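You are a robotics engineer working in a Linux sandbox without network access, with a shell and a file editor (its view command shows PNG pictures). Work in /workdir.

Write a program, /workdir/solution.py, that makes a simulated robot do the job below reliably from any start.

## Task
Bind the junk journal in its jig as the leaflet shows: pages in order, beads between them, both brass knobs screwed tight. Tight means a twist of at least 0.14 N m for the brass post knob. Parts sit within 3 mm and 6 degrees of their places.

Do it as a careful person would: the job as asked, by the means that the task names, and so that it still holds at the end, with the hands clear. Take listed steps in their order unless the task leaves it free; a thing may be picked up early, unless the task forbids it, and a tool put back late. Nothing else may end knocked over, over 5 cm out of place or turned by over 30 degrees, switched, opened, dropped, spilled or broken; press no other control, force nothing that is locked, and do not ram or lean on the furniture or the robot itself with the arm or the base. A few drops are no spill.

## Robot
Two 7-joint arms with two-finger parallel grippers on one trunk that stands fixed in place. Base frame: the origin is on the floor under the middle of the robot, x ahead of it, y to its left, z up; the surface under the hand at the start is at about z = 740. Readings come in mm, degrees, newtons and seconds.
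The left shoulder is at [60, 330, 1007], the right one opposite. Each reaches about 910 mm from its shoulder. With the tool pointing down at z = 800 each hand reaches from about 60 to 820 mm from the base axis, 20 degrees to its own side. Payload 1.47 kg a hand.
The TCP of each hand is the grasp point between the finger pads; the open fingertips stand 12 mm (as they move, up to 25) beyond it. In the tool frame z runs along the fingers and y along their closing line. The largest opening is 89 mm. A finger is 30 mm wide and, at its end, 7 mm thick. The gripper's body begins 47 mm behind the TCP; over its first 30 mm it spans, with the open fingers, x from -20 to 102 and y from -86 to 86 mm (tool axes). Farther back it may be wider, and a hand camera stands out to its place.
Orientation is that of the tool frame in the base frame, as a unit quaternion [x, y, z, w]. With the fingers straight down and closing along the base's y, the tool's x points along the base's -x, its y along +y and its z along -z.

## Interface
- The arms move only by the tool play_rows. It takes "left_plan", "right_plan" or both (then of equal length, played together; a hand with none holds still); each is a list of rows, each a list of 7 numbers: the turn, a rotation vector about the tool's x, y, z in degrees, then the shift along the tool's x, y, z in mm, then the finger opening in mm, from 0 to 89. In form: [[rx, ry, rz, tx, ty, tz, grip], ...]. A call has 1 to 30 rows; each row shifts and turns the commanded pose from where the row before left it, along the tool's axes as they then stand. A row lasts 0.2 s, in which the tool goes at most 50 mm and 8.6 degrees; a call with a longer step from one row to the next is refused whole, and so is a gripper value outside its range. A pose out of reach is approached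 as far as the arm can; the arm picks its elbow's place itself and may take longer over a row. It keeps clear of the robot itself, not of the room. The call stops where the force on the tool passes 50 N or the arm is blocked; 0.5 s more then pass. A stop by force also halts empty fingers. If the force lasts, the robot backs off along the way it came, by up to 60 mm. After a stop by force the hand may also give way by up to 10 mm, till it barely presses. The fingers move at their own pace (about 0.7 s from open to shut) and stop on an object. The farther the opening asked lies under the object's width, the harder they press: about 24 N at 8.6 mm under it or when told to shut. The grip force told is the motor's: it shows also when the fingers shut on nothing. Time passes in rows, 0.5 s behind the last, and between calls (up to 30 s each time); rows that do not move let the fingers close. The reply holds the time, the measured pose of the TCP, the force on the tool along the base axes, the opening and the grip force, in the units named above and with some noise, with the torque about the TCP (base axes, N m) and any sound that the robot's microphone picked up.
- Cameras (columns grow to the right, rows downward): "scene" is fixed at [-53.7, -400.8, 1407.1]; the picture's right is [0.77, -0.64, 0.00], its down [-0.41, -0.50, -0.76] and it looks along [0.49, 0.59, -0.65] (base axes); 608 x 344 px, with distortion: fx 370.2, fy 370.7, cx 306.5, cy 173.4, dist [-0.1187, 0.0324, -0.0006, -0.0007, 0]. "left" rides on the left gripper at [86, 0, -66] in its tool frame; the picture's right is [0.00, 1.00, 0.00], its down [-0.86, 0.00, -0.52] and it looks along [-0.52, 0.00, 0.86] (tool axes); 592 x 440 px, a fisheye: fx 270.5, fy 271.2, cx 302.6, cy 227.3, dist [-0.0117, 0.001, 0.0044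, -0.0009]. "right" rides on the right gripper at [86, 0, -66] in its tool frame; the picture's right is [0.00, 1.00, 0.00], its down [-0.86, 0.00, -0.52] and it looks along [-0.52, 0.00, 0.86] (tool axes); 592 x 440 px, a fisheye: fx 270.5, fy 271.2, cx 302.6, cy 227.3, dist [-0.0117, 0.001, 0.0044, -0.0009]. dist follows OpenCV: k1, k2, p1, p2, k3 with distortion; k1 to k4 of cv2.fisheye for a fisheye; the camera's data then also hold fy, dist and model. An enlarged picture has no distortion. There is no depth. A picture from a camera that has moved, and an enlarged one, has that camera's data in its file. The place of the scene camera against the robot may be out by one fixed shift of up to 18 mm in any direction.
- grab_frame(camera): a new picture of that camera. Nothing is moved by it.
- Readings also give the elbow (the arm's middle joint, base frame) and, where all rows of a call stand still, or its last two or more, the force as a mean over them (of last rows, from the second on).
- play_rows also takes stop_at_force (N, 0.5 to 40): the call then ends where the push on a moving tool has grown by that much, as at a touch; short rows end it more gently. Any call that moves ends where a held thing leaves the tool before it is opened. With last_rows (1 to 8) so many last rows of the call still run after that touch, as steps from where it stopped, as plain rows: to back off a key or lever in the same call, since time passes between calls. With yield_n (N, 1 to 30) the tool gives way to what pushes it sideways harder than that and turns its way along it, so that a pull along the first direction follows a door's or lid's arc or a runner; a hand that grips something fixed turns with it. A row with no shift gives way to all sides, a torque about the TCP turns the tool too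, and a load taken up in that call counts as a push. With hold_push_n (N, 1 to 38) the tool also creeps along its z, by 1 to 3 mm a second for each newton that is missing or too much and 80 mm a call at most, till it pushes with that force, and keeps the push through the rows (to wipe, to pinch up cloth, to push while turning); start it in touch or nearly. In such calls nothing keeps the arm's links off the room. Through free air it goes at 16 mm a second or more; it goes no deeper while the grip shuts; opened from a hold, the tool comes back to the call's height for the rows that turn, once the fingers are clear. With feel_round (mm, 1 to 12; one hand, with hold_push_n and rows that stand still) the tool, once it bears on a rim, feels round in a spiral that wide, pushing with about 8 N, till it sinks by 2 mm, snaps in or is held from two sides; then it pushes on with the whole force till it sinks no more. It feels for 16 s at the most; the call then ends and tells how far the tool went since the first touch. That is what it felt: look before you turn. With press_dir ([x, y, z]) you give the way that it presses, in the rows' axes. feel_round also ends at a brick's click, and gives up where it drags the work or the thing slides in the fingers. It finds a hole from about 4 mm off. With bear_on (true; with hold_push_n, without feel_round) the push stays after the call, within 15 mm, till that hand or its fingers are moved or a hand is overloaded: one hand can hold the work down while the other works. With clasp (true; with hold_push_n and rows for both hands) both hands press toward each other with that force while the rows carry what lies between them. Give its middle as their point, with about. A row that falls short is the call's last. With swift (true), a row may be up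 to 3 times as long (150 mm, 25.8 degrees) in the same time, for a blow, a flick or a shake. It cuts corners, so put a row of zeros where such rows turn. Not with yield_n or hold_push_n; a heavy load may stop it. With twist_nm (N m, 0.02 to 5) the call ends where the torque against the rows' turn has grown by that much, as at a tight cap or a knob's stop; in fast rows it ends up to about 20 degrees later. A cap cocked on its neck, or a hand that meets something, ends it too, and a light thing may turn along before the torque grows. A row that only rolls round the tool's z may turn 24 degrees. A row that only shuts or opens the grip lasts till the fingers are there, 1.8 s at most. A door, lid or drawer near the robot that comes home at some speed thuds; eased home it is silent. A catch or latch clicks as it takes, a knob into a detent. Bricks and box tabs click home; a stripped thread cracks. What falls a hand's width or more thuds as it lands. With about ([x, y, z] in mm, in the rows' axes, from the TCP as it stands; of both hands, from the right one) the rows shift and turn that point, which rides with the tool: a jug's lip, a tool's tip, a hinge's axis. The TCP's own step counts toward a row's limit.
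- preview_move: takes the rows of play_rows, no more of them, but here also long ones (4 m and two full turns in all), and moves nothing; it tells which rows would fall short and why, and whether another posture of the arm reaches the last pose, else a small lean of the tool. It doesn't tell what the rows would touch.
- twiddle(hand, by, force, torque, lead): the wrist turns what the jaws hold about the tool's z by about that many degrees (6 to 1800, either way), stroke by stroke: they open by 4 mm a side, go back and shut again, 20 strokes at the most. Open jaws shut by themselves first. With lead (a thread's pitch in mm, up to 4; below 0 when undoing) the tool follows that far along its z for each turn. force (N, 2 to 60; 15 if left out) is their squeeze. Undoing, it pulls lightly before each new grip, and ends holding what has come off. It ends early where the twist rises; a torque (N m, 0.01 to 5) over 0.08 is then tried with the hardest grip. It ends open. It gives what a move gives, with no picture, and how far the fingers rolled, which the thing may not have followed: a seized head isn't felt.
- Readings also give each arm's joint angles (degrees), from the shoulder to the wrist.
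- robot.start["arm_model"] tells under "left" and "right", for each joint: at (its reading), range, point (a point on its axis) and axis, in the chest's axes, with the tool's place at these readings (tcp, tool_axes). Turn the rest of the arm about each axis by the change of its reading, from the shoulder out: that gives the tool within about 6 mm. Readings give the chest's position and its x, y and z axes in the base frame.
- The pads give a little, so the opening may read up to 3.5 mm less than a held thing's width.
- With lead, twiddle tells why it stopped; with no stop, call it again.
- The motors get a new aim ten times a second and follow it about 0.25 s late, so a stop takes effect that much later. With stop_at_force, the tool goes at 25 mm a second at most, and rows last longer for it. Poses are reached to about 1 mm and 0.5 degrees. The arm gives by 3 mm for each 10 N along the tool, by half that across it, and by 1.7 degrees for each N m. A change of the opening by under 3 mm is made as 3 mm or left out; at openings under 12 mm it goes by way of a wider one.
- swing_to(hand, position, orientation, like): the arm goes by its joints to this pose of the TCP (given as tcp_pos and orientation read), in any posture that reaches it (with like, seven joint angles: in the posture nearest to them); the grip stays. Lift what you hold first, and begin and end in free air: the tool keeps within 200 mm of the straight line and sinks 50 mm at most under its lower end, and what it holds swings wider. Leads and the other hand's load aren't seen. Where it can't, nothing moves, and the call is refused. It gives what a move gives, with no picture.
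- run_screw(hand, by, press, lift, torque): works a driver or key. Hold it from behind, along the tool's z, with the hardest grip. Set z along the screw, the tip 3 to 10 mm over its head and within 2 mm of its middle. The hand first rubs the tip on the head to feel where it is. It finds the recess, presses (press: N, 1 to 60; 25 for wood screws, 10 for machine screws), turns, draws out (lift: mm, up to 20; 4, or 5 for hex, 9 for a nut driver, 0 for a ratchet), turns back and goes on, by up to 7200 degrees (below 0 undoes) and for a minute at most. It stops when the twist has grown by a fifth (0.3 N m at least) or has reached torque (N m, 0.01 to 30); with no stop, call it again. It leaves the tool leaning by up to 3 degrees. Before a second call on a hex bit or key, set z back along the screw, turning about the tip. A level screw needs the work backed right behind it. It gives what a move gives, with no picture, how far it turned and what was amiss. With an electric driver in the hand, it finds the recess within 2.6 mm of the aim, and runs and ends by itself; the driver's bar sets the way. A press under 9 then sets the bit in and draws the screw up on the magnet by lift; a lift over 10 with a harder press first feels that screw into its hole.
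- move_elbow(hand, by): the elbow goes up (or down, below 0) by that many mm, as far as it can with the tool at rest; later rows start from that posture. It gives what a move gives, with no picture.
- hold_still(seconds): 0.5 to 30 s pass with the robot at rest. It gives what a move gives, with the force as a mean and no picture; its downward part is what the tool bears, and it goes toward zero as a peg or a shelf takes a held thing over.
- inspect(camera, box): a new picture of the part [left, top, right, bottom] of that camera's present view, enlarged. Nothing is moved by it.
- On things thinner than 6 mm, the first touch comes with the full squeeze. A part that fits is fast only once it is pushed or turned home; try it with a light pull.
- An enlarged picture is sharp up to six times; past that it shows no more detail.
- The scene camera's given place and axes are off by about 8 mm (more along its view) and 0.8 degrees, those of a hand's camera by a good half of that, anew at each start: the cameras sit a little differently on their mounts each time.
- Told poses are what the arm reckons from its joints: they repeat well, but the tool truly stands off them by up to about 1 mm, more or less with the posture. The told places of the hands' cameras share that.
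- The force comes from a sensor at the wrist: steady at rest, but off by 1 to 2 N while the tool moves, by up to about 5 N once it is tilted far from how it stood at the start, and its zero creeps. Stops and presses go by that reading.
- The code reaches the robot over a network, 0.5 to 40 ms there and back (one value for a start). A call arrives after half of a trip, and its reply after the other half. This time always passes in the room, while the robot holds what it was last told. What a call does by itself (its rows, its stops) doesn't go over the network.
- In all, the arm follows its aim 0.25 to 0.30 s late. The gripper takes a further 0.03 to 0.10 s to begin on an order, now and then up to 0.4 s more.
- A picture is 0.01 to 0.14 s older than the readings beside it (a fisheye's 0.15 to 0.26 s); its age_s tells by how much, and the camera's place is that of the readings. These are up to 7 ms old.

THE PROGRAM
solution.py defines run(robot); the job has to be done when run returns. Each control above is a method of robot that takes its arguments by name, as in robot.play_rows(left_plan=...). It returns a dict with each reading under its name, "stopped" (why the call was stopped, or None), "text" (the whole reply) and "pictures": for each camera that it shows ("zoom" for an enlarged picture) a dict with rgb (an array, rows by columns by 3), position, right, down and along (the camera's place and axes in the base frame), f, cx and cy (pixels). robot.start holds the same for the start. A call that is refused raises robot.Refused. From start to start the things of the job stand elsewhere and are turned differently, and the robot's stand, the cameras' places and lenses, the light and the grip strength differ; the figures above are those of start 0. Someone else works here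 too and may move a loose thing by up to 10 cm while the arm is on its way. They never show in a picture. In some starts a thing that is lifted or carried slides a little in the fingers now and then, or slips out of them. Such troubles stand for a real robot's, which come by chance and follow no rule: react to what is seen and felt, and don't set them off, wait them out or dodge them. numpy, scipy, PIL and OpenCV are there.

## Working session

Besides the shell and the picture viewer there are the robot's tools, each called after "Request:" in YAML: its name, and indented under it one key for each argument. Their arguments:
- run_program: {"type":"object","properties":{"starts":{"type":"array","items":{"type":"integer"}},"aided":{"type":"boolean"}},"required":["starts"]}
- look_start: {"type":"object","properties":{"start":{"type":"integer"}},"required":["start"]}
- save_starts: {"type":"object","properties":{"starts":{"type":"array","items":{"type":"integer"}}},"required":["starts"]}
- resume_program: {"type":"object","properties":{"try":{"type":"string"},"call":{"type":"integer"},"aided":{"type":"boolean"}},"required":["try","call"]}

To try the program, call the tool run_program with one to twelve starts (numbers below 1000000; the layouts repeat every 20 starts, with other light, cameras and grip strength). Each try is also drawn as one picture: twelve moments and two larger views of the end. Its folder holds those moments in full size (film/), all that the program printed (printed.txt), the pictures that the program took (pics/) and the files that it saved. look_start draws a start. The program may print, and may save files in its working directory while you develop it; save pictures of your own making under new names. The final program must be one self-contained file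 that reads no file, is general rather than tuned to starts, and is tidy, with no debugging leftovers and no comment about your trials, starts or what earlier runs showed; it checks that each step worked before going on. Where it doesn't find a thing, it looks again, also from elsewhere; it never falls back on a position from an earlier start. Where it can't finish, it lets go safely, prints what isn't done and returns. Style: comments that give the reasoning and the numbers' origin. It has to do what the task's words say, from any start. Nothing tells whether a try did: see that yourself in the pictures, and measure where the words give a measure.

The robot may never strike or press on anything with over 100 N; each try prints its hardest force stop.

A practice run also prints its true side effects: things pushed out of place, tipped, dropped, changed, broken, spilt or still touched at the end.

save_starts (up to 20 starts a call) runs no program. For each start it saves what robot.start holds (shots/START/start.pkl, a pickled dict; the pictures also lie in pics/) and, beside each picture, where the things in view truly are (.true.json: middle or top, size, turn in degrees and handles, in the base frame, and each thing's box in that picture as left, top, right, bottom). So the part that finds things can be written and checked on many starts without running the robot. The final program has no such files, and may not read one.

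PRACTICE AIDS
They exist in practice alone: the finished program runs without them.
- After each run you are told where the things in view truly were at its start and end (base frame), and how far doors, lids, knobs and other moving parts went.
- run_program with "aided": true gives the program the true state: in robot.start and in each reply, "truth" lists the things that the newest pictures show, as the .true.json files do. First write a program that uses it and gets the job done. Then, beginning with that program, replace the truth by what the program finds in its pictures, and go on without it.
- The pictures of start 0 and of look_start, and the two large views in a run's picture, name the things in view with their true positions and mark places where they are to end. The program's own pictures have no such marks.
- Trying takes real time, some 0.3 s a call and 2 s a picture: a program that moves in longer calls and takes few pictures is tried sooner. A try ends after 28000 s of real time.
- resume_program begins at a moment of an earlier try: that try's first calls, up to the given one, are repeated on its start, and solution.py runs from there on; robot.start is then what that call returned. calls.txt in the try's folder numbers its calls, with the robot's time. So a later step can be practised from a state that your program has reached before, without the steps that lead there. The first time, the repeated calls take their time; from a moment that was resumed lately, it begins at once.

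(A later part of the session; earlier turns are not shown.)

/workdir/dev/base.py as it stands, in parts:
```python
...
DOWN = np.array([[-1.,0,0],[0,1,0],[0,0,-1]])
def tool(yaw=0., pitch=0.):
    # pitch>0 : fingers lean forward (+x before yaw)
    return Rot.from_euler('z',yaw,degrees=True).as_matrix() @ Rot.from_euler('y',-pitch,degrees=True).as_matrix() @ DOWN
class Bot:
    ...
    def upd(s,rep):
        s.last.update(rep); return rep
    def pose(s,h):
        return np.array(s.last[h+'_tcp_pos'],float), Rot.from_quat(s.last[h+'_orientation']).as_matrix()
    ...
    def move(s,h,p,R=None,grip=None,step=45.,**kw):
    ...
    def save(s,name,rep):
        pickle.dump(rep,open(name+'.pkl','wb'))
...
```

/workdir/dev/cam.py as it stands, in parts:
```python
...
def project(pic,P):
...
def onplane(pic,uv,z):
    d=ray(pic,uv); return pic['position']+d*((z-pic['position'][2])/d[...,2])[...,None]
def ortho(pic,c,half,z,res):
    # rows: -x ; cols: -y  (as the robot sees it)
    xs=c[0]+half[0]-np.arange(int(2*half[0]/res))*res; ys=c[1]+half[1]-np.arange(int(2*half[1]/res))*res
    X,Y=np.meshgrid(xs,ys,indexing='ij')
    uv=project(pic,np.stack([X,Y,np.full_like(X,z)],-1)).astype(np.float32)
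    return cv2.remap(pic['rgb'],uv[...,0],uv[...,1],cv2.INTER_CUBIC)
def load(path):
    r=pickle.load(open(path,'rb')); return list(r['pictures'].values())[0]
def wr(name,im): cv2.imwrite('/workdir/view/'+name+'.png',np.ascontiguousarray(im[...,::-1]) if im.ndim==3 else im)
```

View /workdir/view/a.png

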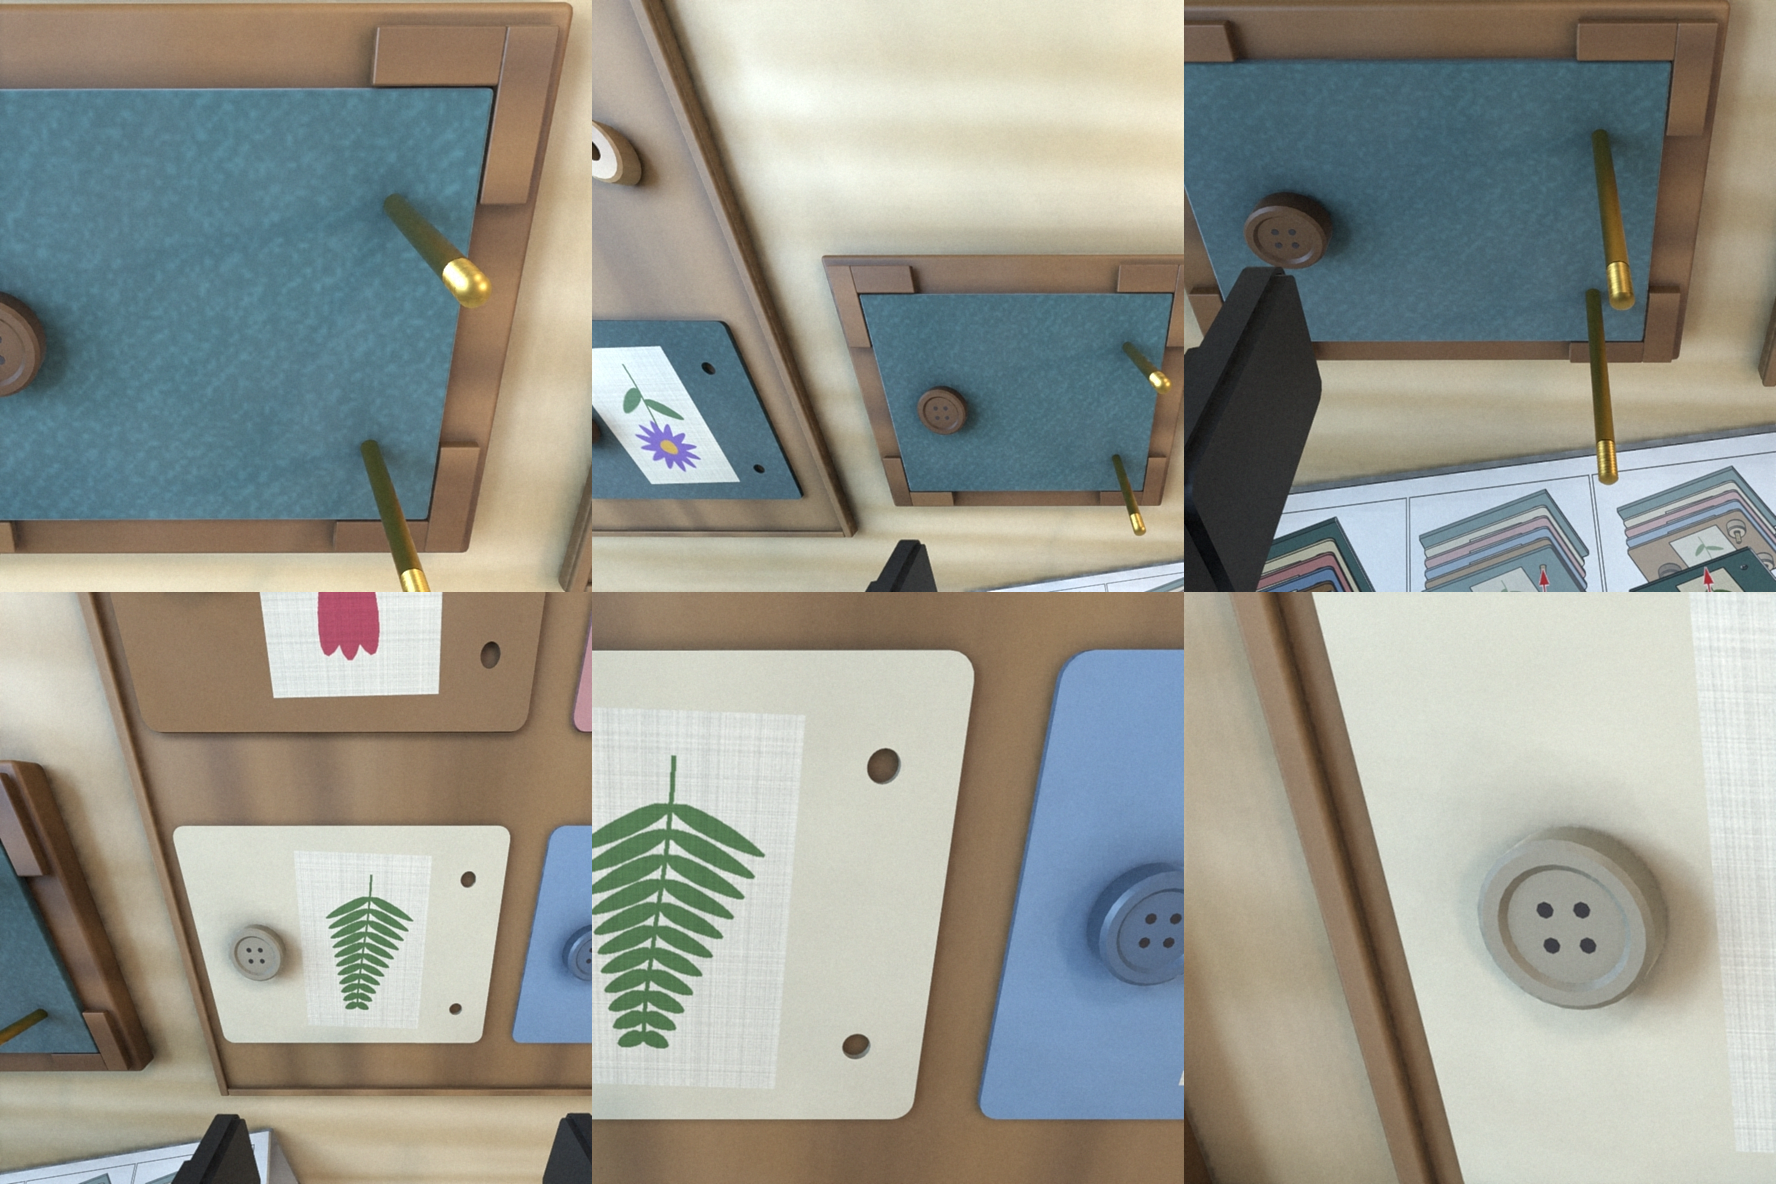

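View /workdir/view/b.png

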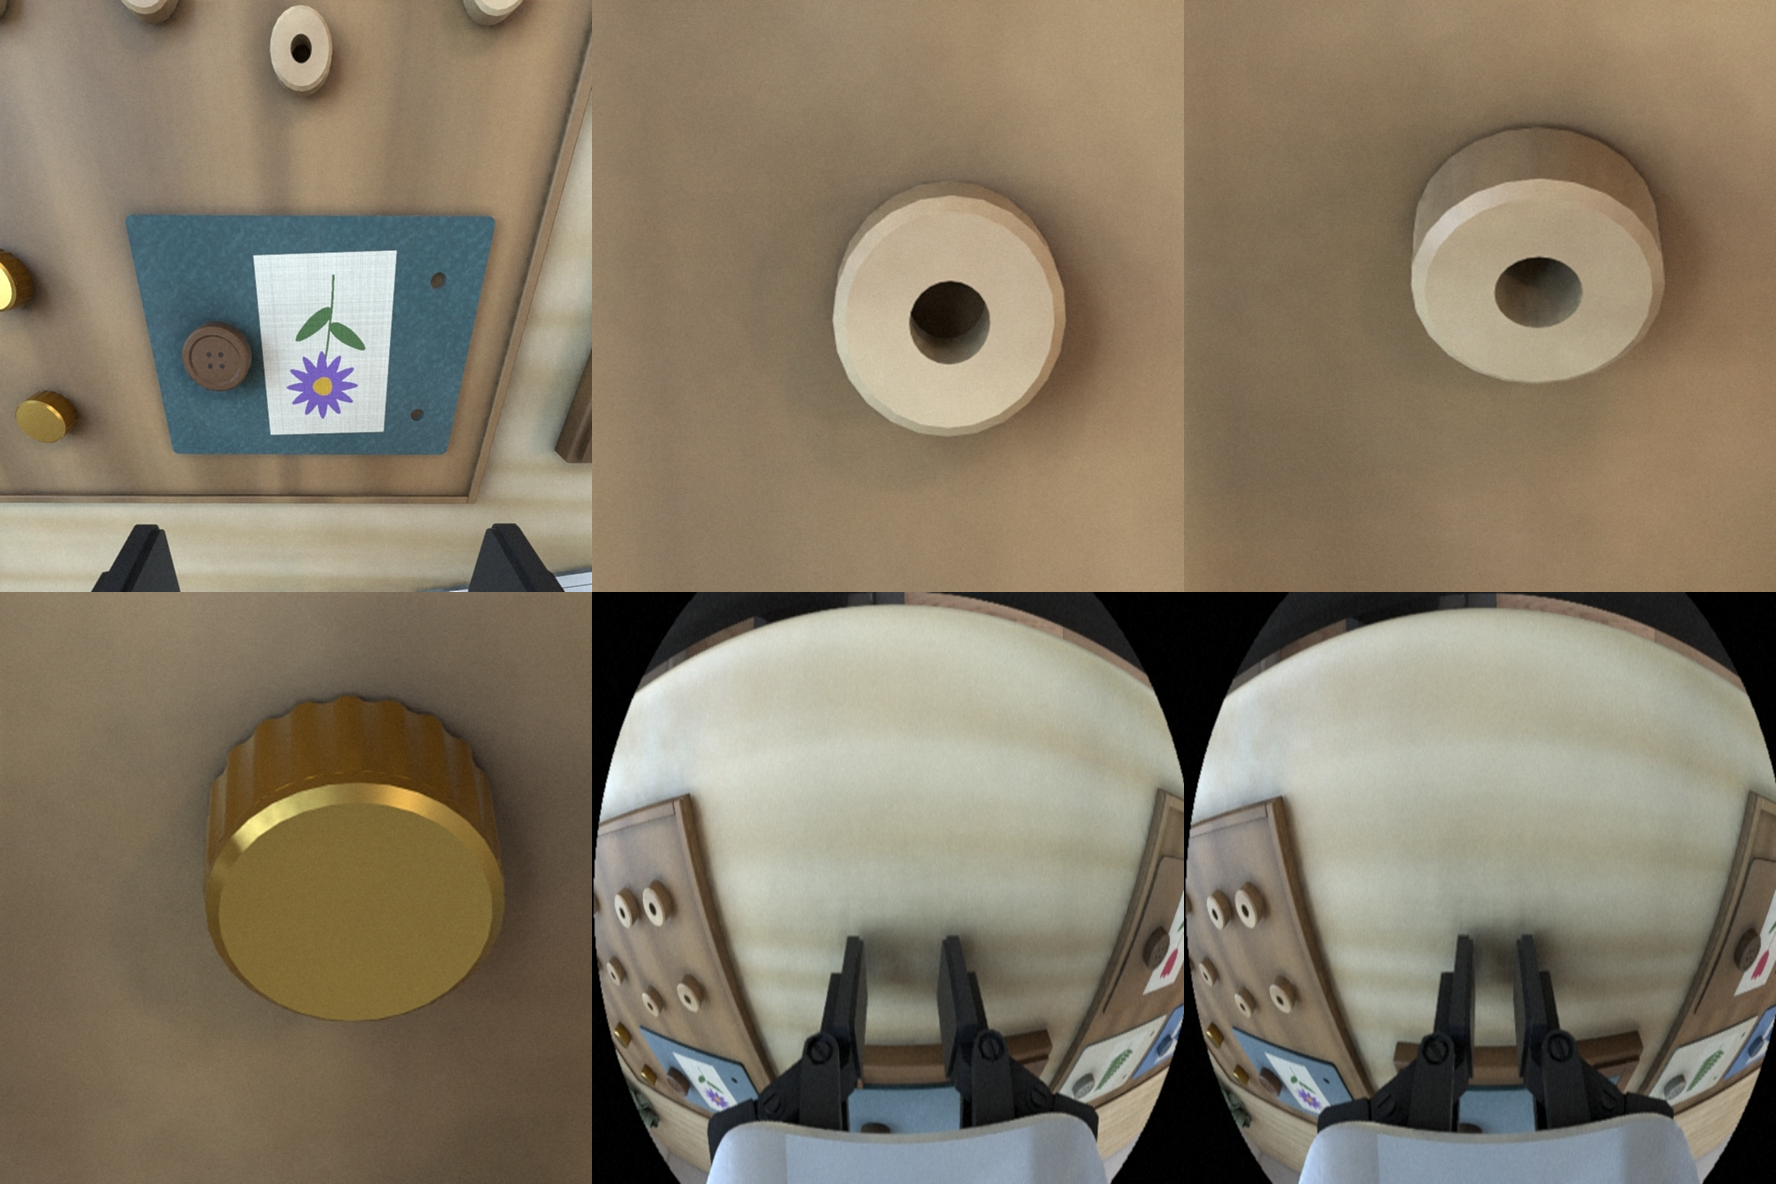

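```bash
cd /workdir; cat > dev/mk.sh <<'E'
#!/bin/bash
cat /workdir/dev/base.py > /workdir/solution.py; sed -n '2,200p' /workdir/dev/cam.py | sed '/^def load/,$d' >> /workdir/solution.py; cat >> /workdir/solution.py
E
chmod +x dev/mk.sh
sed -i 's/^        print(.move/        if rep["stopped"]: print(\x27move/' dev/base.py
cat >> dev/base.py <<'E'
    def look(b,P,half,name,h='left'):
        p,R=b.pose(h)
        pic=dict(b.r.start['pictures'][h]); pic['position']=p+R@[86,0,-66]
        pic['right']=R@[0,1,0]; pic['down']=R@[-.857,0,-.515]; pic['along']=R@[-.515,0,.857]
        u,v=project(pic,P)
        u=np.clip(u,half,592-half); v=np.clip(v,half,440-half)
        rep=b.upd(b.r.inspect(camera=h,box=[int(u-half),int(v-half),int(u+half),int(v+half)]))
        rep=dict(rep); rep['pose']=b.pose(h); rep['joints']=b.last[h+'_joint angles']; b.save(name,rep)
    def err(b,h,p,R):
        q,Q=b.pose(h); return np.round(np.r_[q-p,np.degrees(Rot.from_matrix(Q@R.T).as_rotvec())],2)
E
dev/mk.sh <<'E'
def run(robot):
    b=Bot(robot)
    np.set_printoptions(suppress=True,linewidth=200)
    for p in ([400,240,860],[330,60,800],[430,200,850]):
        for k in range(5):
            b.move('left',p,tool(0,0)); print(b.err('left',p,tool()))
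        b.upd(robot.hold_still(seconds=2)); print('still',b.err('left',p,tool()))
    for k in range(6):
        b.upd(robot.play_rows(left_plan=[[0,0,0,0.2,0,0,89]])); print('x.2',b.err('left',p,tool()))
    for k in range(4):
        b.upd(robot.play_rows(left_plan=[[0,0,0,0,0,-5,89]])); print('z5',b.err('left',p,tool()))
    for k in range(3):
        b.upd(robot.play_rows(left_plan=[[0,0,0,0,0,0,89]])); print('0',b.err('left',p,tool()))
    i=0
    for p,yaw in [([430,200,900],0),([430,200,900],60),([430,200,900],120),([430,200,900],-30),([480,200,900],0),([380,200,900],0),([430,260,900],0),([430,140,900],0),([430,200,860],0),([430,200,960],0)]:
        b.move('left',p,tool(yaw,0))
        b.upd(robot.hold_still(seconds=0.5))
        print(b.last['left_joint angles'])
        b.look([415,205,765],105,f'v{i}')
        rep=dict(robot.grab_frame(camera='left')); rep['pose']=b.pose('left'); b.save(f'w{i}',rep); i+=1
E
```

```text
(no output)
```

Request:
run_program:
  starts: [0]

```text
start 0: the program ran to its end; ended at 61 s after 71 calls; force stops 0; side effects: none; picture: runs/007_start0/film.png
truly, at the start (base frame, mm): spacer bead middle [272.0, 62.0, 750.0], turned -90.0 degrees; spacer bead middle [275.0, 23.0, 750.0], turned 11.0 degrees; cream journal page middle [428.0, 418.0, 751.0], turned -90.0 degrees; spacer bead middle [271.0, -42.0, 750.0], turned -90.0 degrees; spacer bead middle [271.0, -94.0, 750.0], turned -90.0 degrees; pink journal page middle [301.0, 568.0, 751.0], turned -90.0 degrees; spacer bead middle [284.0, -161.0, 750.0], turned 76.0 degrees; spacer bead middle [324.0, 61.0, 750.0], turned -90.0 degrees; blue journal page middle [429.0, 568.0, 751.0], turned -90.0 degrees; spacer bead middle [340.0, 3.0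, 750.0], turned 151.0 degrees; spacer bead middle [323.0, -43.0, 750.0], turned -90.0 degrees; brown journal page middle [300.0, 418.0, 751.0], turned -90.0 degrees; spacer bead middle [323.0, -95.0, 750.0], turned -90.0 degrees; spacer bead middle [322.0, -147.0, 750.0], turned -90.0 degrees; front cover middle [436.0, 6.0, 753.0], turned -90.0 degrees; brass post knob middle [406.0, -119.0, 752.0], turned 90.0 degrees
truly, at the end (base frame, mm): spacer bead middle [272.0, 62.0, 750.0], turned -90.0 degrees; spacer bead middle [275.0, 23.0, 750.0], turned 11.0 degrees; cream journal page middle [428.0, 418.0, 751.0], turned -90.0 degrees; spacer bead middle [271.0, -42.0, 750.0], turned -90.0 degrees; spacer bead middle [271.0, -94.0, 750.0], turned -90.0 degrees; pink journal page middle [301.0, 568.0, 751.0], turned -90.0 degrees; spacer bead middle [284.0, -161.0, 750.0], turned 76.0 degrees; spacer bead middle [324.0, 61.0, 750.0], turned -90.0 degrees; blue journal page middle [429.0, 568.0, 751.0], turned -90.0 degrees; spacer bead middle [340.0, 3.0, 750.0], turned 151.0 degrees; spacer bead middle [323.0, -43.0, 750.0], turned -90.0 degrees; brown journal page middle [300.0, 418.0, 751.0], turned -90.0 degrees; spacer bead middle [323.0, -95.0, 750.0], turned -90.0 degrees; spacer bead middle [322.0, -147.0, 750.0], turned -90.0 degrees; front cover middle [436.0, 6.0, 753.0], turned -90.0 degrees; brass post knob middle [406.0, -119.0, 752.0], turned 90.0 degrees
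[-0.7  -0.2  -0.3   0.    0.11  0.  ]
[0.5  0.   0.5  0.   0.   0.11]
[-0.2  0.  -0.1  0.   0.   0. ]
[-0.2  0.  -0.1  0.   0.   0. ]
[-0.2  0.  -0.1  0.   0.   0. ]
still [-0.2  0.  -0.1  0.   0.   0. ]
[0.4  1.   0.   0.   0.   0.11]
[-0.2 -1.7 -0.1  0.   0.   0. ]
[ 0.3   0.8  -0.3   0.    0.    0.11]
[-0.4  -0.3   1.    0.    0.   -0.46]
[-0.2 -0.1 -0.3  0.   0.   0. ]
still [-0.2 -0.2 -0.2  0.   0.   0. ]
[-0.2   0.4  -0.1  -0.23  0.11  0.  ]
[-0.1   0.2   0.1   0.34 -0.34  0.  ]
[-0.5  -0.1   0.2  -0.11  0.    0.  ]
[-0.5  0.   0.1  0.   0.   0. ]
[ 1.3  0.3 -0.9  0.   0.   0. ]
still [ 1.2  0.2 -0.9  0.   0.   0. ]
x.2 [ 1.2  0.2 -0.9  0.   0.   0. ]
x.2 [ 1.2  0.2 -0.9  0.   0.   0. ]
x.2 [ 1.2  0.2 -0.9  0.   0.   0. ]
x.2 [-0.3  -0.1  -0.7  -0.11  0.    0.  ]
x.2 [-0.3  0.  -0.8  0.   0.   0. ]
x.2 [-0.3  0.  -0.8  0.   0.   0. ]
z5 [-0.4  0.1  4.4  0.   0.   0. ]
z5 [-0.5  -0.1  10.   -0.11  0.    0.  ]
z5 [-0.3 -0.4 15.2  0.   0.   0. ]
z5 [-0.6 -0.3 19.9  0.   0.   0. ]
0 [-0.7 -0.2 19.7  0.   0.   0. ]
0 [-0.7 -0.2 19.7  0.   0.   0. ]
0 [-0.7 -0.2 19.7  0.   0.   0. ]
[62.8, -13.0, -42.5, 138.9, -11.2, 51.3, -151.9]
[53.9, -11.6, -33.7, 139.0, -8.2, 50.9, -93.9]
[49.9, -11.0, -29.9, 138.8, -6.9, 51.1, -35.4]
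[80.4, -18.8, -58.9, 138.4, -20.3, 53.3, -174.5]
[82.1, -1.8, -64.6, 129.4, -1.9, 51.5, -161.7]
[71.9, -28.3, -48.0, 146.8, -25.1, 55.6, -137.5]
[70.9, -24.3, -57.6, 141.3, -25.2, 54.9, -149.0]
[84.0, -9.1, -55.9, 134.3, -9.8, 51.2, -145.2]
[81.9, -11.3, -62.4, 141.7, -14.3, 44.5, -149.9]
[75.3, -23.4, -50.7, 132.3, -19.9, 64.4, -143.8]
```

```bash
cd /workdir; dev/mk.sh <<'E'
def run(robot):
    b=Bot(robot)
    np.set_printoptions(suppress=True,linewidth=200)
    b.move('left',[430,230,860],tool(0,0))
    c=np.array([430,230,860.]); log=[]
    def step(d,tag,n=1,tail=0,**kw):
        nonlocal c
        d=np.array(d,float); c=c+d
        rep=b.upd(robot.play_rows(left_plan=[[0,0,0,*(DOWN.T@d/n),89]]*n+[[0,0,0,0,0,0,89]]*tail,**kw))
        log.append((tag,c.copy(),b.err('left',c,tool()),rep['left_joint angles']))
    for s in (1,-1):
        for k in range(25): step([.2*s,0,0],'x')
    for s in (1,-1):
        for k in range(25): step([0,.2*s,0],'y')
    for s in (1,-1):
        for k in range(20): step([0,0,-1*s],'z')
    rng=np.random.default_rng(0)
    for k in range(25):
        step(np.array([430,230,860.])+rng.uniform(-20,20,3)-c,'r',2)
    for k in range(15):
        step([0,0,10],'u',1); step([0,0,-10],'d',10)
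    for k in range(10):
        step([0,0,10],'u',1); step([0,0,-10],'f',10,stop_at_force=5)
    b.save('log',log)
E
```

```text
(no output)
```

Request:
run_program:
  starts: [0]
  aided: true

```text
start 0: the program ran to its end; ended at 216 s after 216 calls; force stops 0; side effects: none; picture: runs/008_start0/film.png
truly, at the start (base frame, mm): spacer bead middle [272.0, 62.0, 750.0], turned -90.0 degrees; spacer bead middle [275.0, 23.0, 750.0], turned 11.0 degrees; cream journal page middle [428.0, 418.0, 751.0], turned -90.0 degrees; spacer bead middle [271.0, -42.0, 750.0], turned -90.0 degrees; spacer bead middle [271.0, -94.0, 750.0], turned -90.0 degrees; pink journal page middle [301.0, 568.0, 751.0], turned -90.0 degrees; spacer bead middle [284.0, -161.0, 750.0], turned 76.0 degrees; spacer bead middle [324.0, 61.0, 750.0], turned -90.0 degrees; blue journal page middle [429.0, 568.0, 751.0], turned -90.0 degrees; spacer bead middle [340.0, 3.0, 750.0], turned 151.0 degrees; spacer bead middle [323.0, -43.0, 750.0], turned -90.0 degrees; brown journal page middle [300.0, 418.0, 751.0], turned -90.0 degrees; spacer bead middle [323.0, -95.0, 750.0], turned -90.0 degrees; spacer bead middle [322.0, -147.0, 750.0], turned -90.0 degrees; front cover middle [436.0, 6.0, 753.0], turned -90.0 degrees; brass post knob middle [406.0, -119.0, 752.0], turned 90.0 degrees
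truly, at the end (base frame, mm): spacer bead middle [272.0, 62.0, 750.0], turned -90.0 degrees; spacer bead middle [275.0, 23.0, 750.0], turned 11.0 degrees; cream journal page middle [428.0, 418.0, 751.0], turned -90.0 degrees; spacer bead middle [271.0, -42.0, 750.0], turned -90.0 degrees; spacer bead middle [271.0, -94.0, 750.0], turned -90.0 degrees; pink journal page middle [301.0, 568.0, 751.0], turned -90.0 degrees; spacer bead middle [284.0, -161.0, 750.0], turned 76.0 degrees; spacer bead middle [324.0, 61.0, 750.0], turned -90.0 degrees; blue journal page middle [429.0, 568.0, 751.0], turned -90.0 degrees; spacer bead middle [340.0, 3.0, 750.0], turned 151.0 degrees; spacer bead middle [323.0, -43.0, 750.0], turned -90.0 degrees; brown journal page middle [300.0, 418.0, 751.0], turned -90.0 degrees; spacer bead middle [323.0, -95.0, 750.0], turned -90.0 degrees; spacer bead middle [322.0, -147.0, 750.0], turned -90.0 degrees; front cover middle [436.0, 6.0, 753.0], turned -90.0 degrees; brass post knob middle [406.0, -119.0, 752.0], turned 90.0 degrees
```

```bash
cd /workdir; python3 -c "import matplotlib; print(matplotlib.__version__)"; cat > dev/plot.py <<'E'
import numpy as np, cv2
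def plot(series,H=260,W=1500,title=''):
    im=np.full((H,W,3),255,np.uint8); lo=min(np.min(s) for s in series); hi=max(np.max(s) for s in series)
    Y=lambda v:int(H-10-(v-lo)/(hi-lo+1e-9)*(H-20))
    for v in np.linspace(lo,hi,5): cv2.line(im,(0,Y(v)),(W,Y(v)),(220,220,220)); cv2.putText(im,'%.2f'%v,(0,Y(v)+4),0,.4,(0,0,0))
    for s,c in zip(series,[(255,0,0),(0,160,0),(0,0,255),(0,0,0),(200,0,200),(0,180,180)]):
        p=np.array([[50+i*(W-60)/(len(s)-1),Y(v)] for i,v in enumerate(s)],np.int32); cv2.polylines(im,[p],False,c)
        for q in p: cv2.circle(im,tuple(int(a) for a in q),2,c,-1)
    cv2.putText(im,title,(60,15),0,.5,(0,0,0)); return im
E
cat > dev/t.py <<'E'
from cam import *; from plot import *
log=pickle.load(open('/workdir/runs/008_start0/log.pkl','rb'))
E=np.array([l[2] for l in log]); J=np.array([l[3] for l in log])
wr('a',np.vstack([plot(E[:140,:3].T),plot(E[:140,3:].T),plot((J[:100]-J[0]).T[:6]),plot(E[140:,:3].T),plot(E[140:,3:].T)]))
E
cd dev; python3 t.py
```

```text
Traceback (most recent call last):
  File "<string>", line 1, in <module>
    import matplotlib; print(matplotlib.__version__)
    ^^^^^^^^^^^^^^^^^
ModuleNotFoundError: No module named 'matplotlib'
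```

View /workdir/view/a.png

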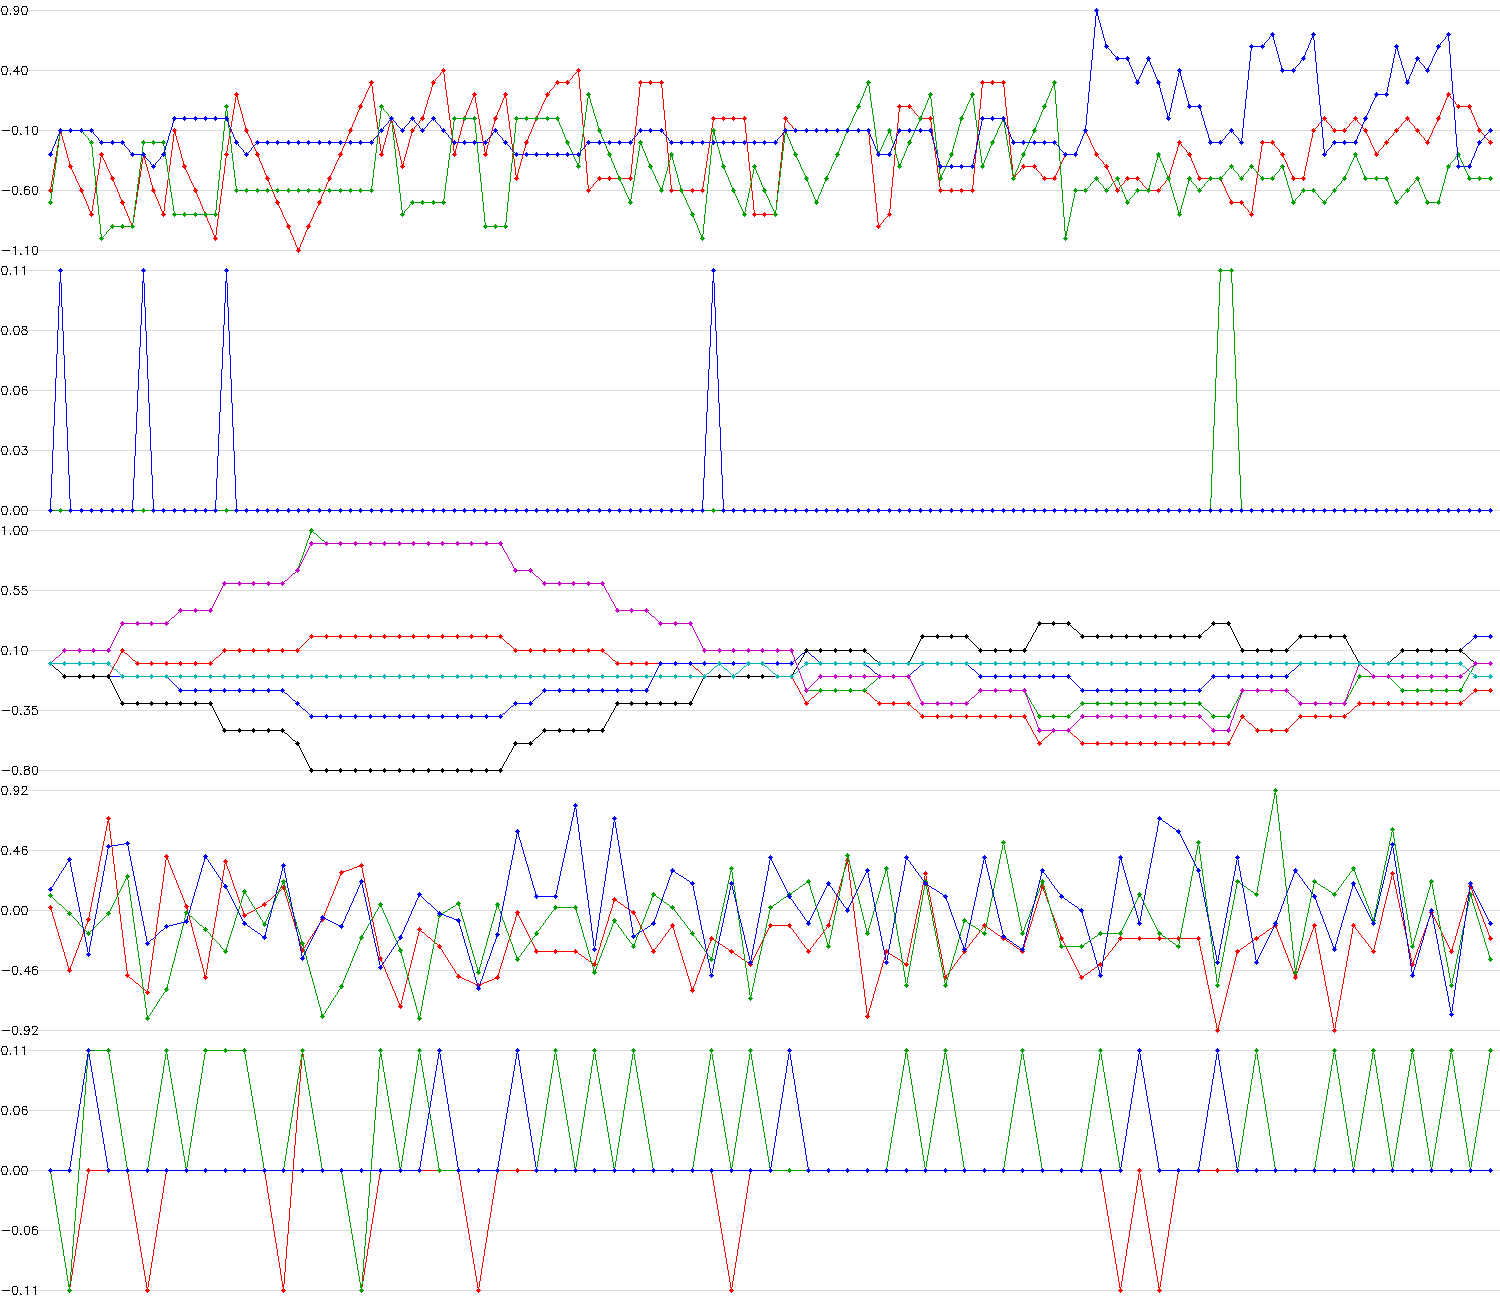

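```bash
cd /workdir; cat > dev/t.py <<'E'
from cam import *
from scipy.spatial.transform import Rotation as Rot
np.set_printoptions(suppress=True,linewidth=200,precision=3)
for i in range(0,20,2):
    d=pickle.load(open(f'/workdir/shots/{i}/start.pkl','rb'))
    for h in ('left',):
        R=Rot.from_quat(d[h+'_orientation']).as_matrix(); p=d['pictures'][h]
        print(i,h,R.T@(p['position']-d[h+'_tcp_pos']),R.T@p['along'],R.T@p['right'],p['f'],p['fy'],p['cx'],p['cy'],p['dist'])
R='/workdir/runs/007_start0/'
ims=[ortho(load(R+f'v{i}.pkl'),(415,205),(75,90),755,0.4) for i in range(8)]
wr('a',np.vstack([np.hstack(ims[:4]),np.hstack(ims[4:])]))
for i in range(3): print({k:v for k,v in load(R+f'v{i}.pkl').items() if k!='rgb'})
E
cd dev; python3 t.py
```

```text
0 left [ 85.9  -0.5 -66.5] [-0.516  0.001  0.857] [ 0.     1.    -0.001] 270.5 271.2 302.6 227.3 [-0.012  0.001  0.004 -0.001]
2 left [ 86.133   0.239 -66.428] [-0.519  0.003  0.855] [-0.001  1.    -0.004] 270.5 271.2 302.6 227.3 [-0.012  0.001  0.004 -0.001]
4 left [ 86.433   0.4   -66.427] [-0.518  0.001  0.856] [ 0.001  1.    -0.   ] 270.5 271.2 302.6 227.3 [-0.012  0.001  0.004 -0.001]
6 left [ 86.733   0.633 -66.426] [-0.517  0.     0.856] [-0.  1. -0.] 270.5 271.2 302.6 227.3 [-0.012  0.001  0.004 -0.001]
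8 left [ 85.9    -0.128 -66.3  ] [-0.516 -0.     0.857] [-0.001  1.    -0.   ] 270.5 271.2 302.6 227.3 [-0.012  0.001  0.004 -0.001]
10 left [ 86.      0.172 -66.4  ] [-0.517  0.001  0.856] [-0.     1.    -0.001] 270.5 271.2 302.6 227.3 [-0.012  0.001  0.004 -0.001]
12 left [ 85.733  -0.329 -66.129] [-0.516  0.     0.856] [-0.  1. -0.] 270.5 271.2 302.6 227.3 [-0.012  0.001  0.004 -0.001]
14 left [ 85.9    -0.028 -66.5  ] [-0.517 -0.     0.856] [-0.001  1.    -0.   ] 270.5 271.2 302.6 227.3 [-0.012  0.001  0.004 -0.001]
16 left [ 85.7  -0.2 -66.4] [-0.517  0.     0.856] [0.001 1.    0.001] 270.5 271.2 302.6 227.3 [-0.012  0.001  0.004 -0.001]
18 left [ 86.467   0.373 -66.173] [-0.516 -0.001  0.857] [0.001 1.    0.002] 270.5 271.2 302.6 227.3 [-0.012  0.001  0.004 -0.001]
{'position': array([344.4, 199.9, 966.2]), 'right': array([0., 1., 0.]), 'down': array([ 0.857, -0.   ,  0.516]), 'along': array([ 0.516,  0.   , -0.857]), 'f': 626.0, 'cx': 278.6, 'cy': 460.9, 'age_s': 0.163}
{'position': array([387.8, 124.2, 966.6]), 'right': array([-0.868,  0.496, -0.   ]), 'down': array([0.425, 0.743, 0.517]), 'along': array([ 0.257,  0.449, -0.856]), 'f': 638.1, 'cx': 234.4, 'cy': 422.8, 'age_s': 0.172}
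{'position': array([473.9, 124.5, 966.3]), 'right': array([-0.868, -0.497,  0.003]), 'down': array([-0.423,  0.743,  0.519]), 'along': array([-0.261,  0.449, -0.855]), 'f': 657.9, 'cx': 259.8, 'cy': 374.3, 'age_s': 0.17}
```

View /workdir/view/a.png

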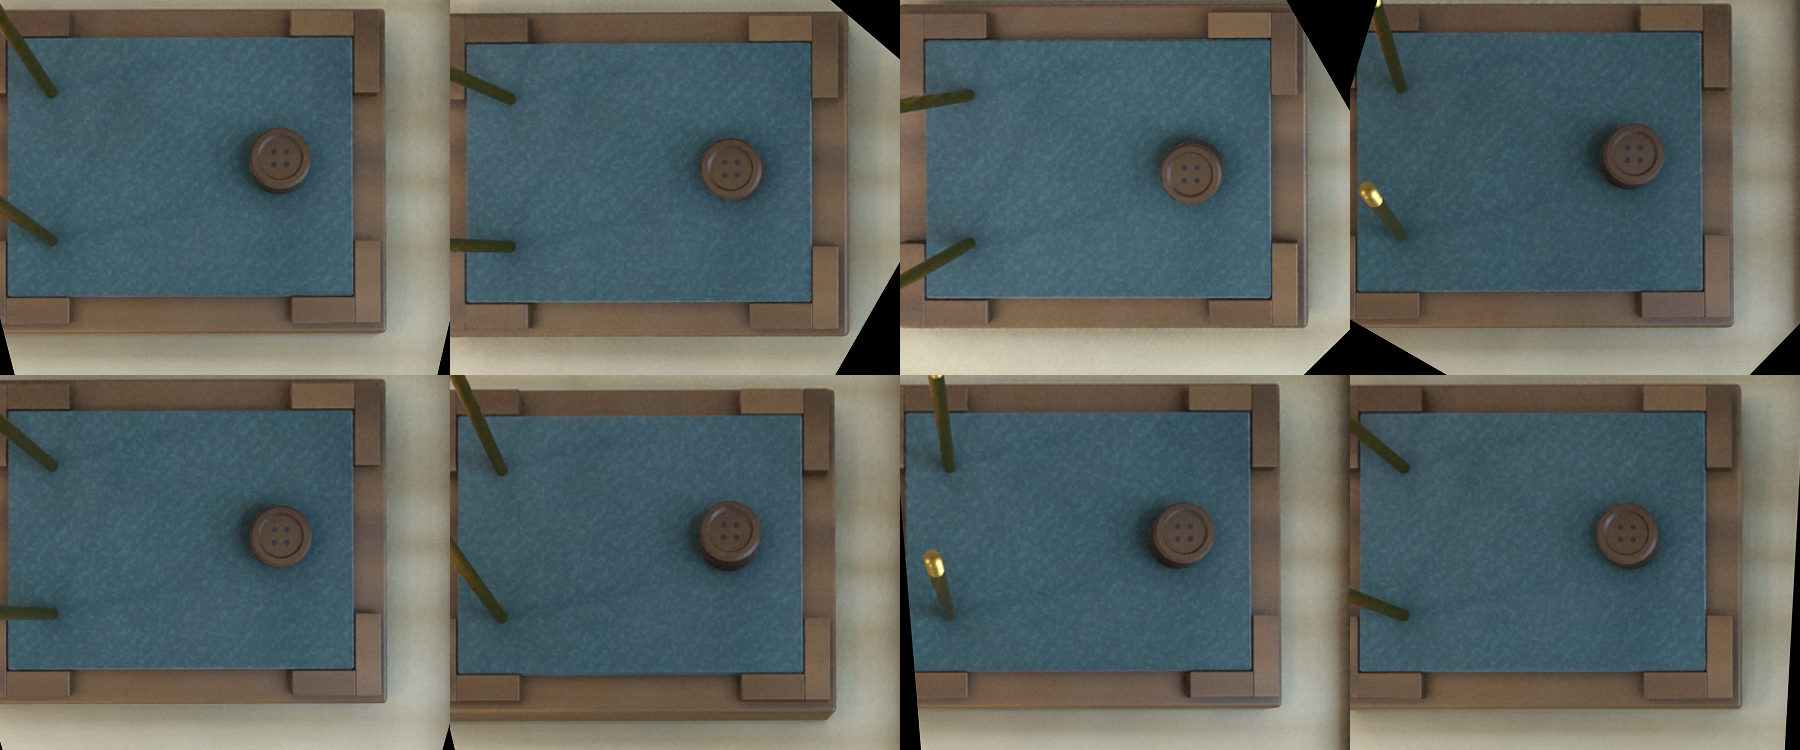

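```bash
cd /workdir; cat > dev/t.py <<'E'
from cam import *
np.set_printoptions(suppress=True,linewidth=200,precision=4)
R='/workdir/runs/007_start0/'
for i in range(10):
  for k in 'vw':
    r=pickle.load(open(R+f'{k}{i}.pkl','rb')); p=list(r['pictures'].values())[0]; t,Q=r['pose']
    print(k,i,Q.T@(p['position']-t),Q.T@p['along'],Q.T@p['right'],p['position'])
E
cd dev; python3 t.py
```

```text
v 0 [ 85.9  -0.4 -66.4] [-0.5162  0.0002  0.8565] [-0.0001  1.     -0.0002] [344.4 199.9 966.2]
w 0 [ 85.9  -0.4 -66.4] [-0.5162  0.0002  0.8565] [-0.0001  1.     -0.0002] [344.4 199.9 966.2]
v 1 [ 86.6273  -0.873  -66.4608] [-0.5165  0.0019  0.8563] [-0.0004  0.9999 -0.0024] [387.8 124.2 966.6]
w 1 [ 86.6273  -0.873  -66.4608] [-0.5166  0.0018  0.8563] [-0.0004  0.9999 -0.0024] [387.8 124.2 966.6]
v 2 [ 87.2077  -0.1251 -66.4157] [-0.5172 -0.0008  0.8559] [-0.0009  0.9999  0.0003] [473.9 124.5 966.3]
w 2 [ 87.2077  -0.1251 -66.4157] [-0.5171 -0.0009  0.8559] [-0.001   1.      0.0004] [473.9 124.5 966.3]
v 3 [ 85.8411  -0.1474 -66.2563] [-0.5173  0.0003  0.8558] [-0.0009  1.     -0.001 ] [355.7 242.5 966.4]
w 3 [ 85.8411  -0.1474 -66.2563] [-0.5172  0.0003  0.8558] [-0.0009  1.     -0.001 ] [355.7 242.5 966.4]
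v 4 [ 86.265   -0.3891 -66.1555] [-0.5169  0.0005  0.856 ] [-0.0003  1.     -0.0007] [394.  199.8 966.6]
w 4 [ 86.265   -0.3891 -66.1555] [-0.5169  0.0005  0.856 ] [-0.0003  1.     -0.0007] [394.  199.8 966.6]
v 5 [ 86.3008  -0.3606 -66.5992] [-0.5168 -0.      0.8561] [-0.0007  1.     -0.0004] [293.9 199.3 966.3]
w 5 [ 86.3008  -0.3606 -66.5992] [-0.5168 -0.      0.8561] [-0.0007  1.     -0.0004] [293.9 199.3 966.3]
v 6 [ 85.8693  -0.5281 -66.0719] [-0.5166  0.0012  0.8563] [ 0.0001  1.     -0.0013] [342.9 259.  966.2]
w 6 [ 85.8693  -0.5281 -66.0719] [-0.5166  0.0013  0.8563] [ 0.0001  1.     -0.0013] [342.9 259.  966.2]
v 7 [ 85.8687  -0.5281 -66.3719] [-0.5166  0.0015  0.8562] [ 0.0002  1.     -0.0015] [345.2 140.3 965.8]
w 7 [ 85.8687  -0.5281 -66.3719] [-0.5166  0.0015  0.8562] [ 0.0002  1.     -0.0015] [345.2 140.3 965.8]
v 8 [ 86.1326  -0.2112 -66.4281] [-0.5168 -0.0001  0.8562] [0.0004 1.     0.0004] [343.4 199.9 926.6]
w 8 [ 86.1326  -0.2112 -66.4281] [-0.5168 -0.0001  0.8562] [0.0004 1.     0.0004] [343.4 199.9 926.6]
v 9 [ 86.4032  -0.2816 -66.2   ] [-0.5163  0.0002  0.8564] [-0.0011  1.     -0.0009] [ 343.9  199.3 1026.4]
w 9 [ 86.4032  -0.2816 -66.2   ] [-0.5163  0.0002  0.8564] [-0.0011  1.     -0.0008] [ 343.9  199.3 1026.4]
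```

```bash
cd /workdir; cat > dev/bundle.py <<'E'
from cam import *
from scipy.spatial.transform import Rotation as Rot
from scipy.optimize import least_squares
np.set_printoptions(suppress=True,linewidth=200,precision=3)
import sys
R='/workdir/runs/007_start0/'
K=sys.argv[1]
reps=[pickle.load(open(R+f'{K}{i}.pkl','rb')) for i in range(10)]
pics=[list(r['pictures'].values())[0] for r in reps]
c=(415,205);half=(75,90);res=.25;z=755
def hp(im):
    g=im.astype(np.float32).sum(2); g=cv2.GaussianBlur(g,(0,0),1.5)-cv2.GaussianBlur(g,(0,0),8); return np.clip(g,-15,15)
O=[ortho(p,c,half,z,res) for p in pics]; H=[hp(o) for o in O]
M=[cv2.erode((o[...,2].astype(int)>o[...,0].astype(int)+15).astype(np.uint8),np.ones((65,65))) for o in O]
obs=[];pts=[]
for r in range(110,510,40):
  for q in range(50,680,40):
    if not M[0][r,q]: continue
    T=H[0][r-24:r+25,q-24:q+25]; k=len(pts); pts.append([c[0]+half[0]-r*res,c[1]+half[1]-q*res])
    for i in range(10):
        S=cv2.matchTemplate(H[i][r-50:r+51,q-50:q+51],T,cv2.TM_CCOEFF_NORMED); _,m,_,(a,b)=cv2.minMaxLoc(S)
        if m<.55 or min(a,b)<1 or max(a,b)>51: continue
        da=.5*(S[b,a-1]-S[b,a+1])/(S[b,a-1]-2*m+S[b,a+1]); db=.5*(S[b-1,a]-S[b+1,a])/(S[b-1,a]-2*m+S[b+1,a])
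        rr,qq=r+b+db-26,q+a+da-26
        if not M[i][int(rr),int(qq)]: continue
        obs.append((i,k,*project(pics[i],[c[0]+half[0]-rr*res,c[1]+half[1]-qq*res,z])))
obs=np.array(obs); print(len(pts),np.bincount(obs[:,0].astype(int)))
A0=np.array([[0,1,0],[-.8562,0,-.5166],[-.5166,0,.8562]]).T
for mode in ('pic','tcp'):
    def cams(x):
        out=[]
        for r,p in zip(reps,pics):
            if mode=='pic': A=np.array([p['right'],p['down'],p['along']]).T; t=p['position']; Q=A@A0.T
            else: Q=r['pose'][1]; A=Q@A0; t=r['pose'][0]+Q@[86,0,-66.4]
            A2=A@Rot.from_rotvec(np.radians(x[3:6])).as_matrix()
            q=dict(p); q['position']=t+Q@x[:3]; q['right'],q['down'],q['along']=A2.T; out.append(q)
        return out
    def resid(x,full=False):
        C=cams(x); W=np.zeros((len(obs),2))
        for i in range(10):
            s=obs[:,0]==i; W[s]=onplane(C[i],obs[s,2:],x[6])[:,:2]
        k=obs[:,1].astype(int); mean=np.stack([np.bincount(k,W[:,j])/np.bincount(k) for j in (0,1)],1)
        e=W-mean[k]
        return (e,mean[k]) if full else np.r_[e.ravel(),x[2]]
    s=least_squares(resid,[0,0,0,0,0,0,755.],loss='soft_l1',f_scale=.3); e,m=resid(s.x,True)
    print(mode,s.x,'rms',e.std())
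    for i in range(10):
        sel=obs[:,0]==i
        if sel.sum()<5: continue
        d=m[sel]-m[sel].mean(0); ee=e[sel]-e[sel].mean(0)
        print('  ',i,e[sel].mean(0),'scale%%  %.3f rot %.3f'%(100*(d*ee).sum()/(d*d).sum(),np.degrees((d[:,0]*ee[:,1]-d[:,1]*ee[:,0]).sum()/(d*d).sum())),ee.std().round(3))
E
cd dev; python3 bundle.py v;
```

```text
93 [92 92  0 83 92 85 83 90 85 90]
pic [  1.335  -3.659  -0.065  -0.418  -0.025   0.141 752.896] rms 0.10345877976137138
   0 [0.065 0.088] scale%  0.002 rot -0.006 0.031
   1 [0.053 0.014] scale%  0.095 rot 0.004 0.052
   3 [ 0.101 -0.047] scale%  -0.006 rot 0.035 0.042
   4 [ 0.031 -0.063] scale%  -0.078 rot 0.012 0.043
   5 [-0.013 -0.004] scale%  0.054 rot 0.009 0.042
   6 [ 0.074 -0.006] scale%  -0.053 rot -0.015 0.042
   7 [0.124 0.049] scale%  0.057 rot -0.011 0.047
   8 [-0.28   0.011] scale%  -0.031 rot -0.008 0.035
   9 [-0.161 -0.046] scale%  -0.034 rot -0.005 0.042
tcp [  0.943  -3.806   0.06   -0.186   0.047   0.224 752.217] rms 0.09406768128827113
   0 [0.023 0.181] scale%  0.015 rot -0.027 0.037
   1 [-0.027 -0.014] scale%  -0.051 rot 0.031 0.062
   3 [-0.061  0.022] scale%  0.006 rot 0.067 0.052
   4 [ 0.144 -0.014] scale%  0.128 rot 0.016 0.056
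   5 [-0.033  0.027] scale%  -0.209 rot 0.012 0.078
   6 [-0.035 -0.149] scale%  0.057 rot -0.006 0.043
   7 [-0.006  0.049] scale%  0.059 rot -0.059 0.063
   8 [-0.073 -0.057] scale%  -0.051 rot -0.070 0.055
   9 [ 0.052 -0.059] scale%  0.014 rot 0.042 0.048
```

```bash
cd /workdir; dev/mk.sh <<'E'
def run(robot):
    b=Bot(robot)
    b.move('left',[480,215,830],tool(0,0))
    rng=np.random.default_rng(0); i=0
    def snap():
        nonlocal i
        b.upd(robot.hold_still(seconds=0.5))
        rep=dict(robot.inspect(camera='left',box=[220,30,400,210])); rep['pose']=b.pose('left'); rep['joints']=b.last['left_joint angles']; rep['cmd']=c.copy(); b.save(f's{i}',rep); i+=1
    c=np.zeros(3)
    snap()
    for d in [[.25,0,0]]*10+[[0,.25,0]]*8+[[0,0,-1]]*10:
        c+=d; b.upd(robot.play_rows(left_plan=[[0,0,0,*(DOWN.T@np.array(d,float)),89]])); snap()
    for k in range(12):
        d=rng.uniform(-8,8,3)-c; c+=d
        b.upd(robot.play_rows(left_plan=[[0,0,0,*(DOWN.T@d/2),89]]*2)); snap()
E
```

```text
(no output)
```

Request:
run_program:
  starts: [0]
  aided: true

```text
start 0: the program ran to its end; ended at 77 s after 123 calls; force stops 0; side effects: none; picture: runs/009_start0/film.png
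truly, at the start (base frame, mm): spacer bead middle [272.0, 62.0, 750.0], turned -90.0 degrees; spacer bead middle [275.0, 23.0, 750.0], turned 11.0 degrees; cream journal page middle [428.0, 418.0, 751.0], turned -90.0 degrees; spacer bead middle [271.0, -42.0, 750.0], turned -90.0 degrees; spacer bead middle [271.0, -94.0, 750.0], turned -90.0 degrees; pink journal page middle [301.0, 568.0, 751.0], turned -90.0 degrees; spacer bead middle [284.0, -161.0, 750.0], turned 76.0 degrees; spacer bead middle [324.0, 61.0, 750.0], turned -90.0 degrees; blue journal page middle [429.0, 568.0, 751.0], turned -90.0 degrees; spacer bead middle [340.0, 3.0, 750.0], turned 151.0 degrees; spacer bead middle [323.0, -43.0, 750.0], turned -90.0 degrees; brown journal page middle [300.0, 418.0, 751.0], turned -90.0 degrees; spacer bead middle [323.0, -95.0, 750.0], turned -90.0 degrees; spacer bead middle [322.0, -147.0, 750.0], turned -90.0 degrees; front cover middle [436.0, 6.0, 753.0], turned -90.0 degrees; brass post knob middle [406.0, -119.0, 752.0], turned 90.0 degrees
truly, at the end (base frame, mm): spacer bead middle [272.0, 62.0, 750.0], turned -90.0 degrees; spacer bead middle [275.0, 23.0, 750.0], turned 11.0 degrees; cream journal page middle [428.0, 418.0, 751.0], turned -90.0 degrees; spacer bead middle [271.0, -42.0, 750.0], turned -90.0 degrees; spacer bead middle [271.0, -94.0, 750.0], turned -90.0 degrees; pink journal page middle [301.0, 568.0, 751.0], turned -90.0 degrees; spacer bead middle [284.0, -161.0, 750.0], turned 76.0 degrees; spacer bead middle [324.0, 61.0, 750.0], turned -90.0 degrees; blue journal page middle [429.0, 568.0, 751.0], turned -90.0 degrees; spacer bead middle [340.0, 3.0, 750.0], turned 151.0 degrees; spacer bead middle [323.0, -43.0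, 750.0], turned -90.0 degrees; brown journal page middle [300.0, 418.0, 751.0], turned -90.0 degrees; spacer bead middle [323.0, -95.0, 750.0], turned -90.0 degrees; spacer bead middle [322.0, -147.0, 750.0], turned -90.0 degrees; front cover middle [436.0, 6.0, 753.0], turned -90.0 degrees; brass post knob middle [406.0, -119.0, 752.0], turned 90.0 degrees
```

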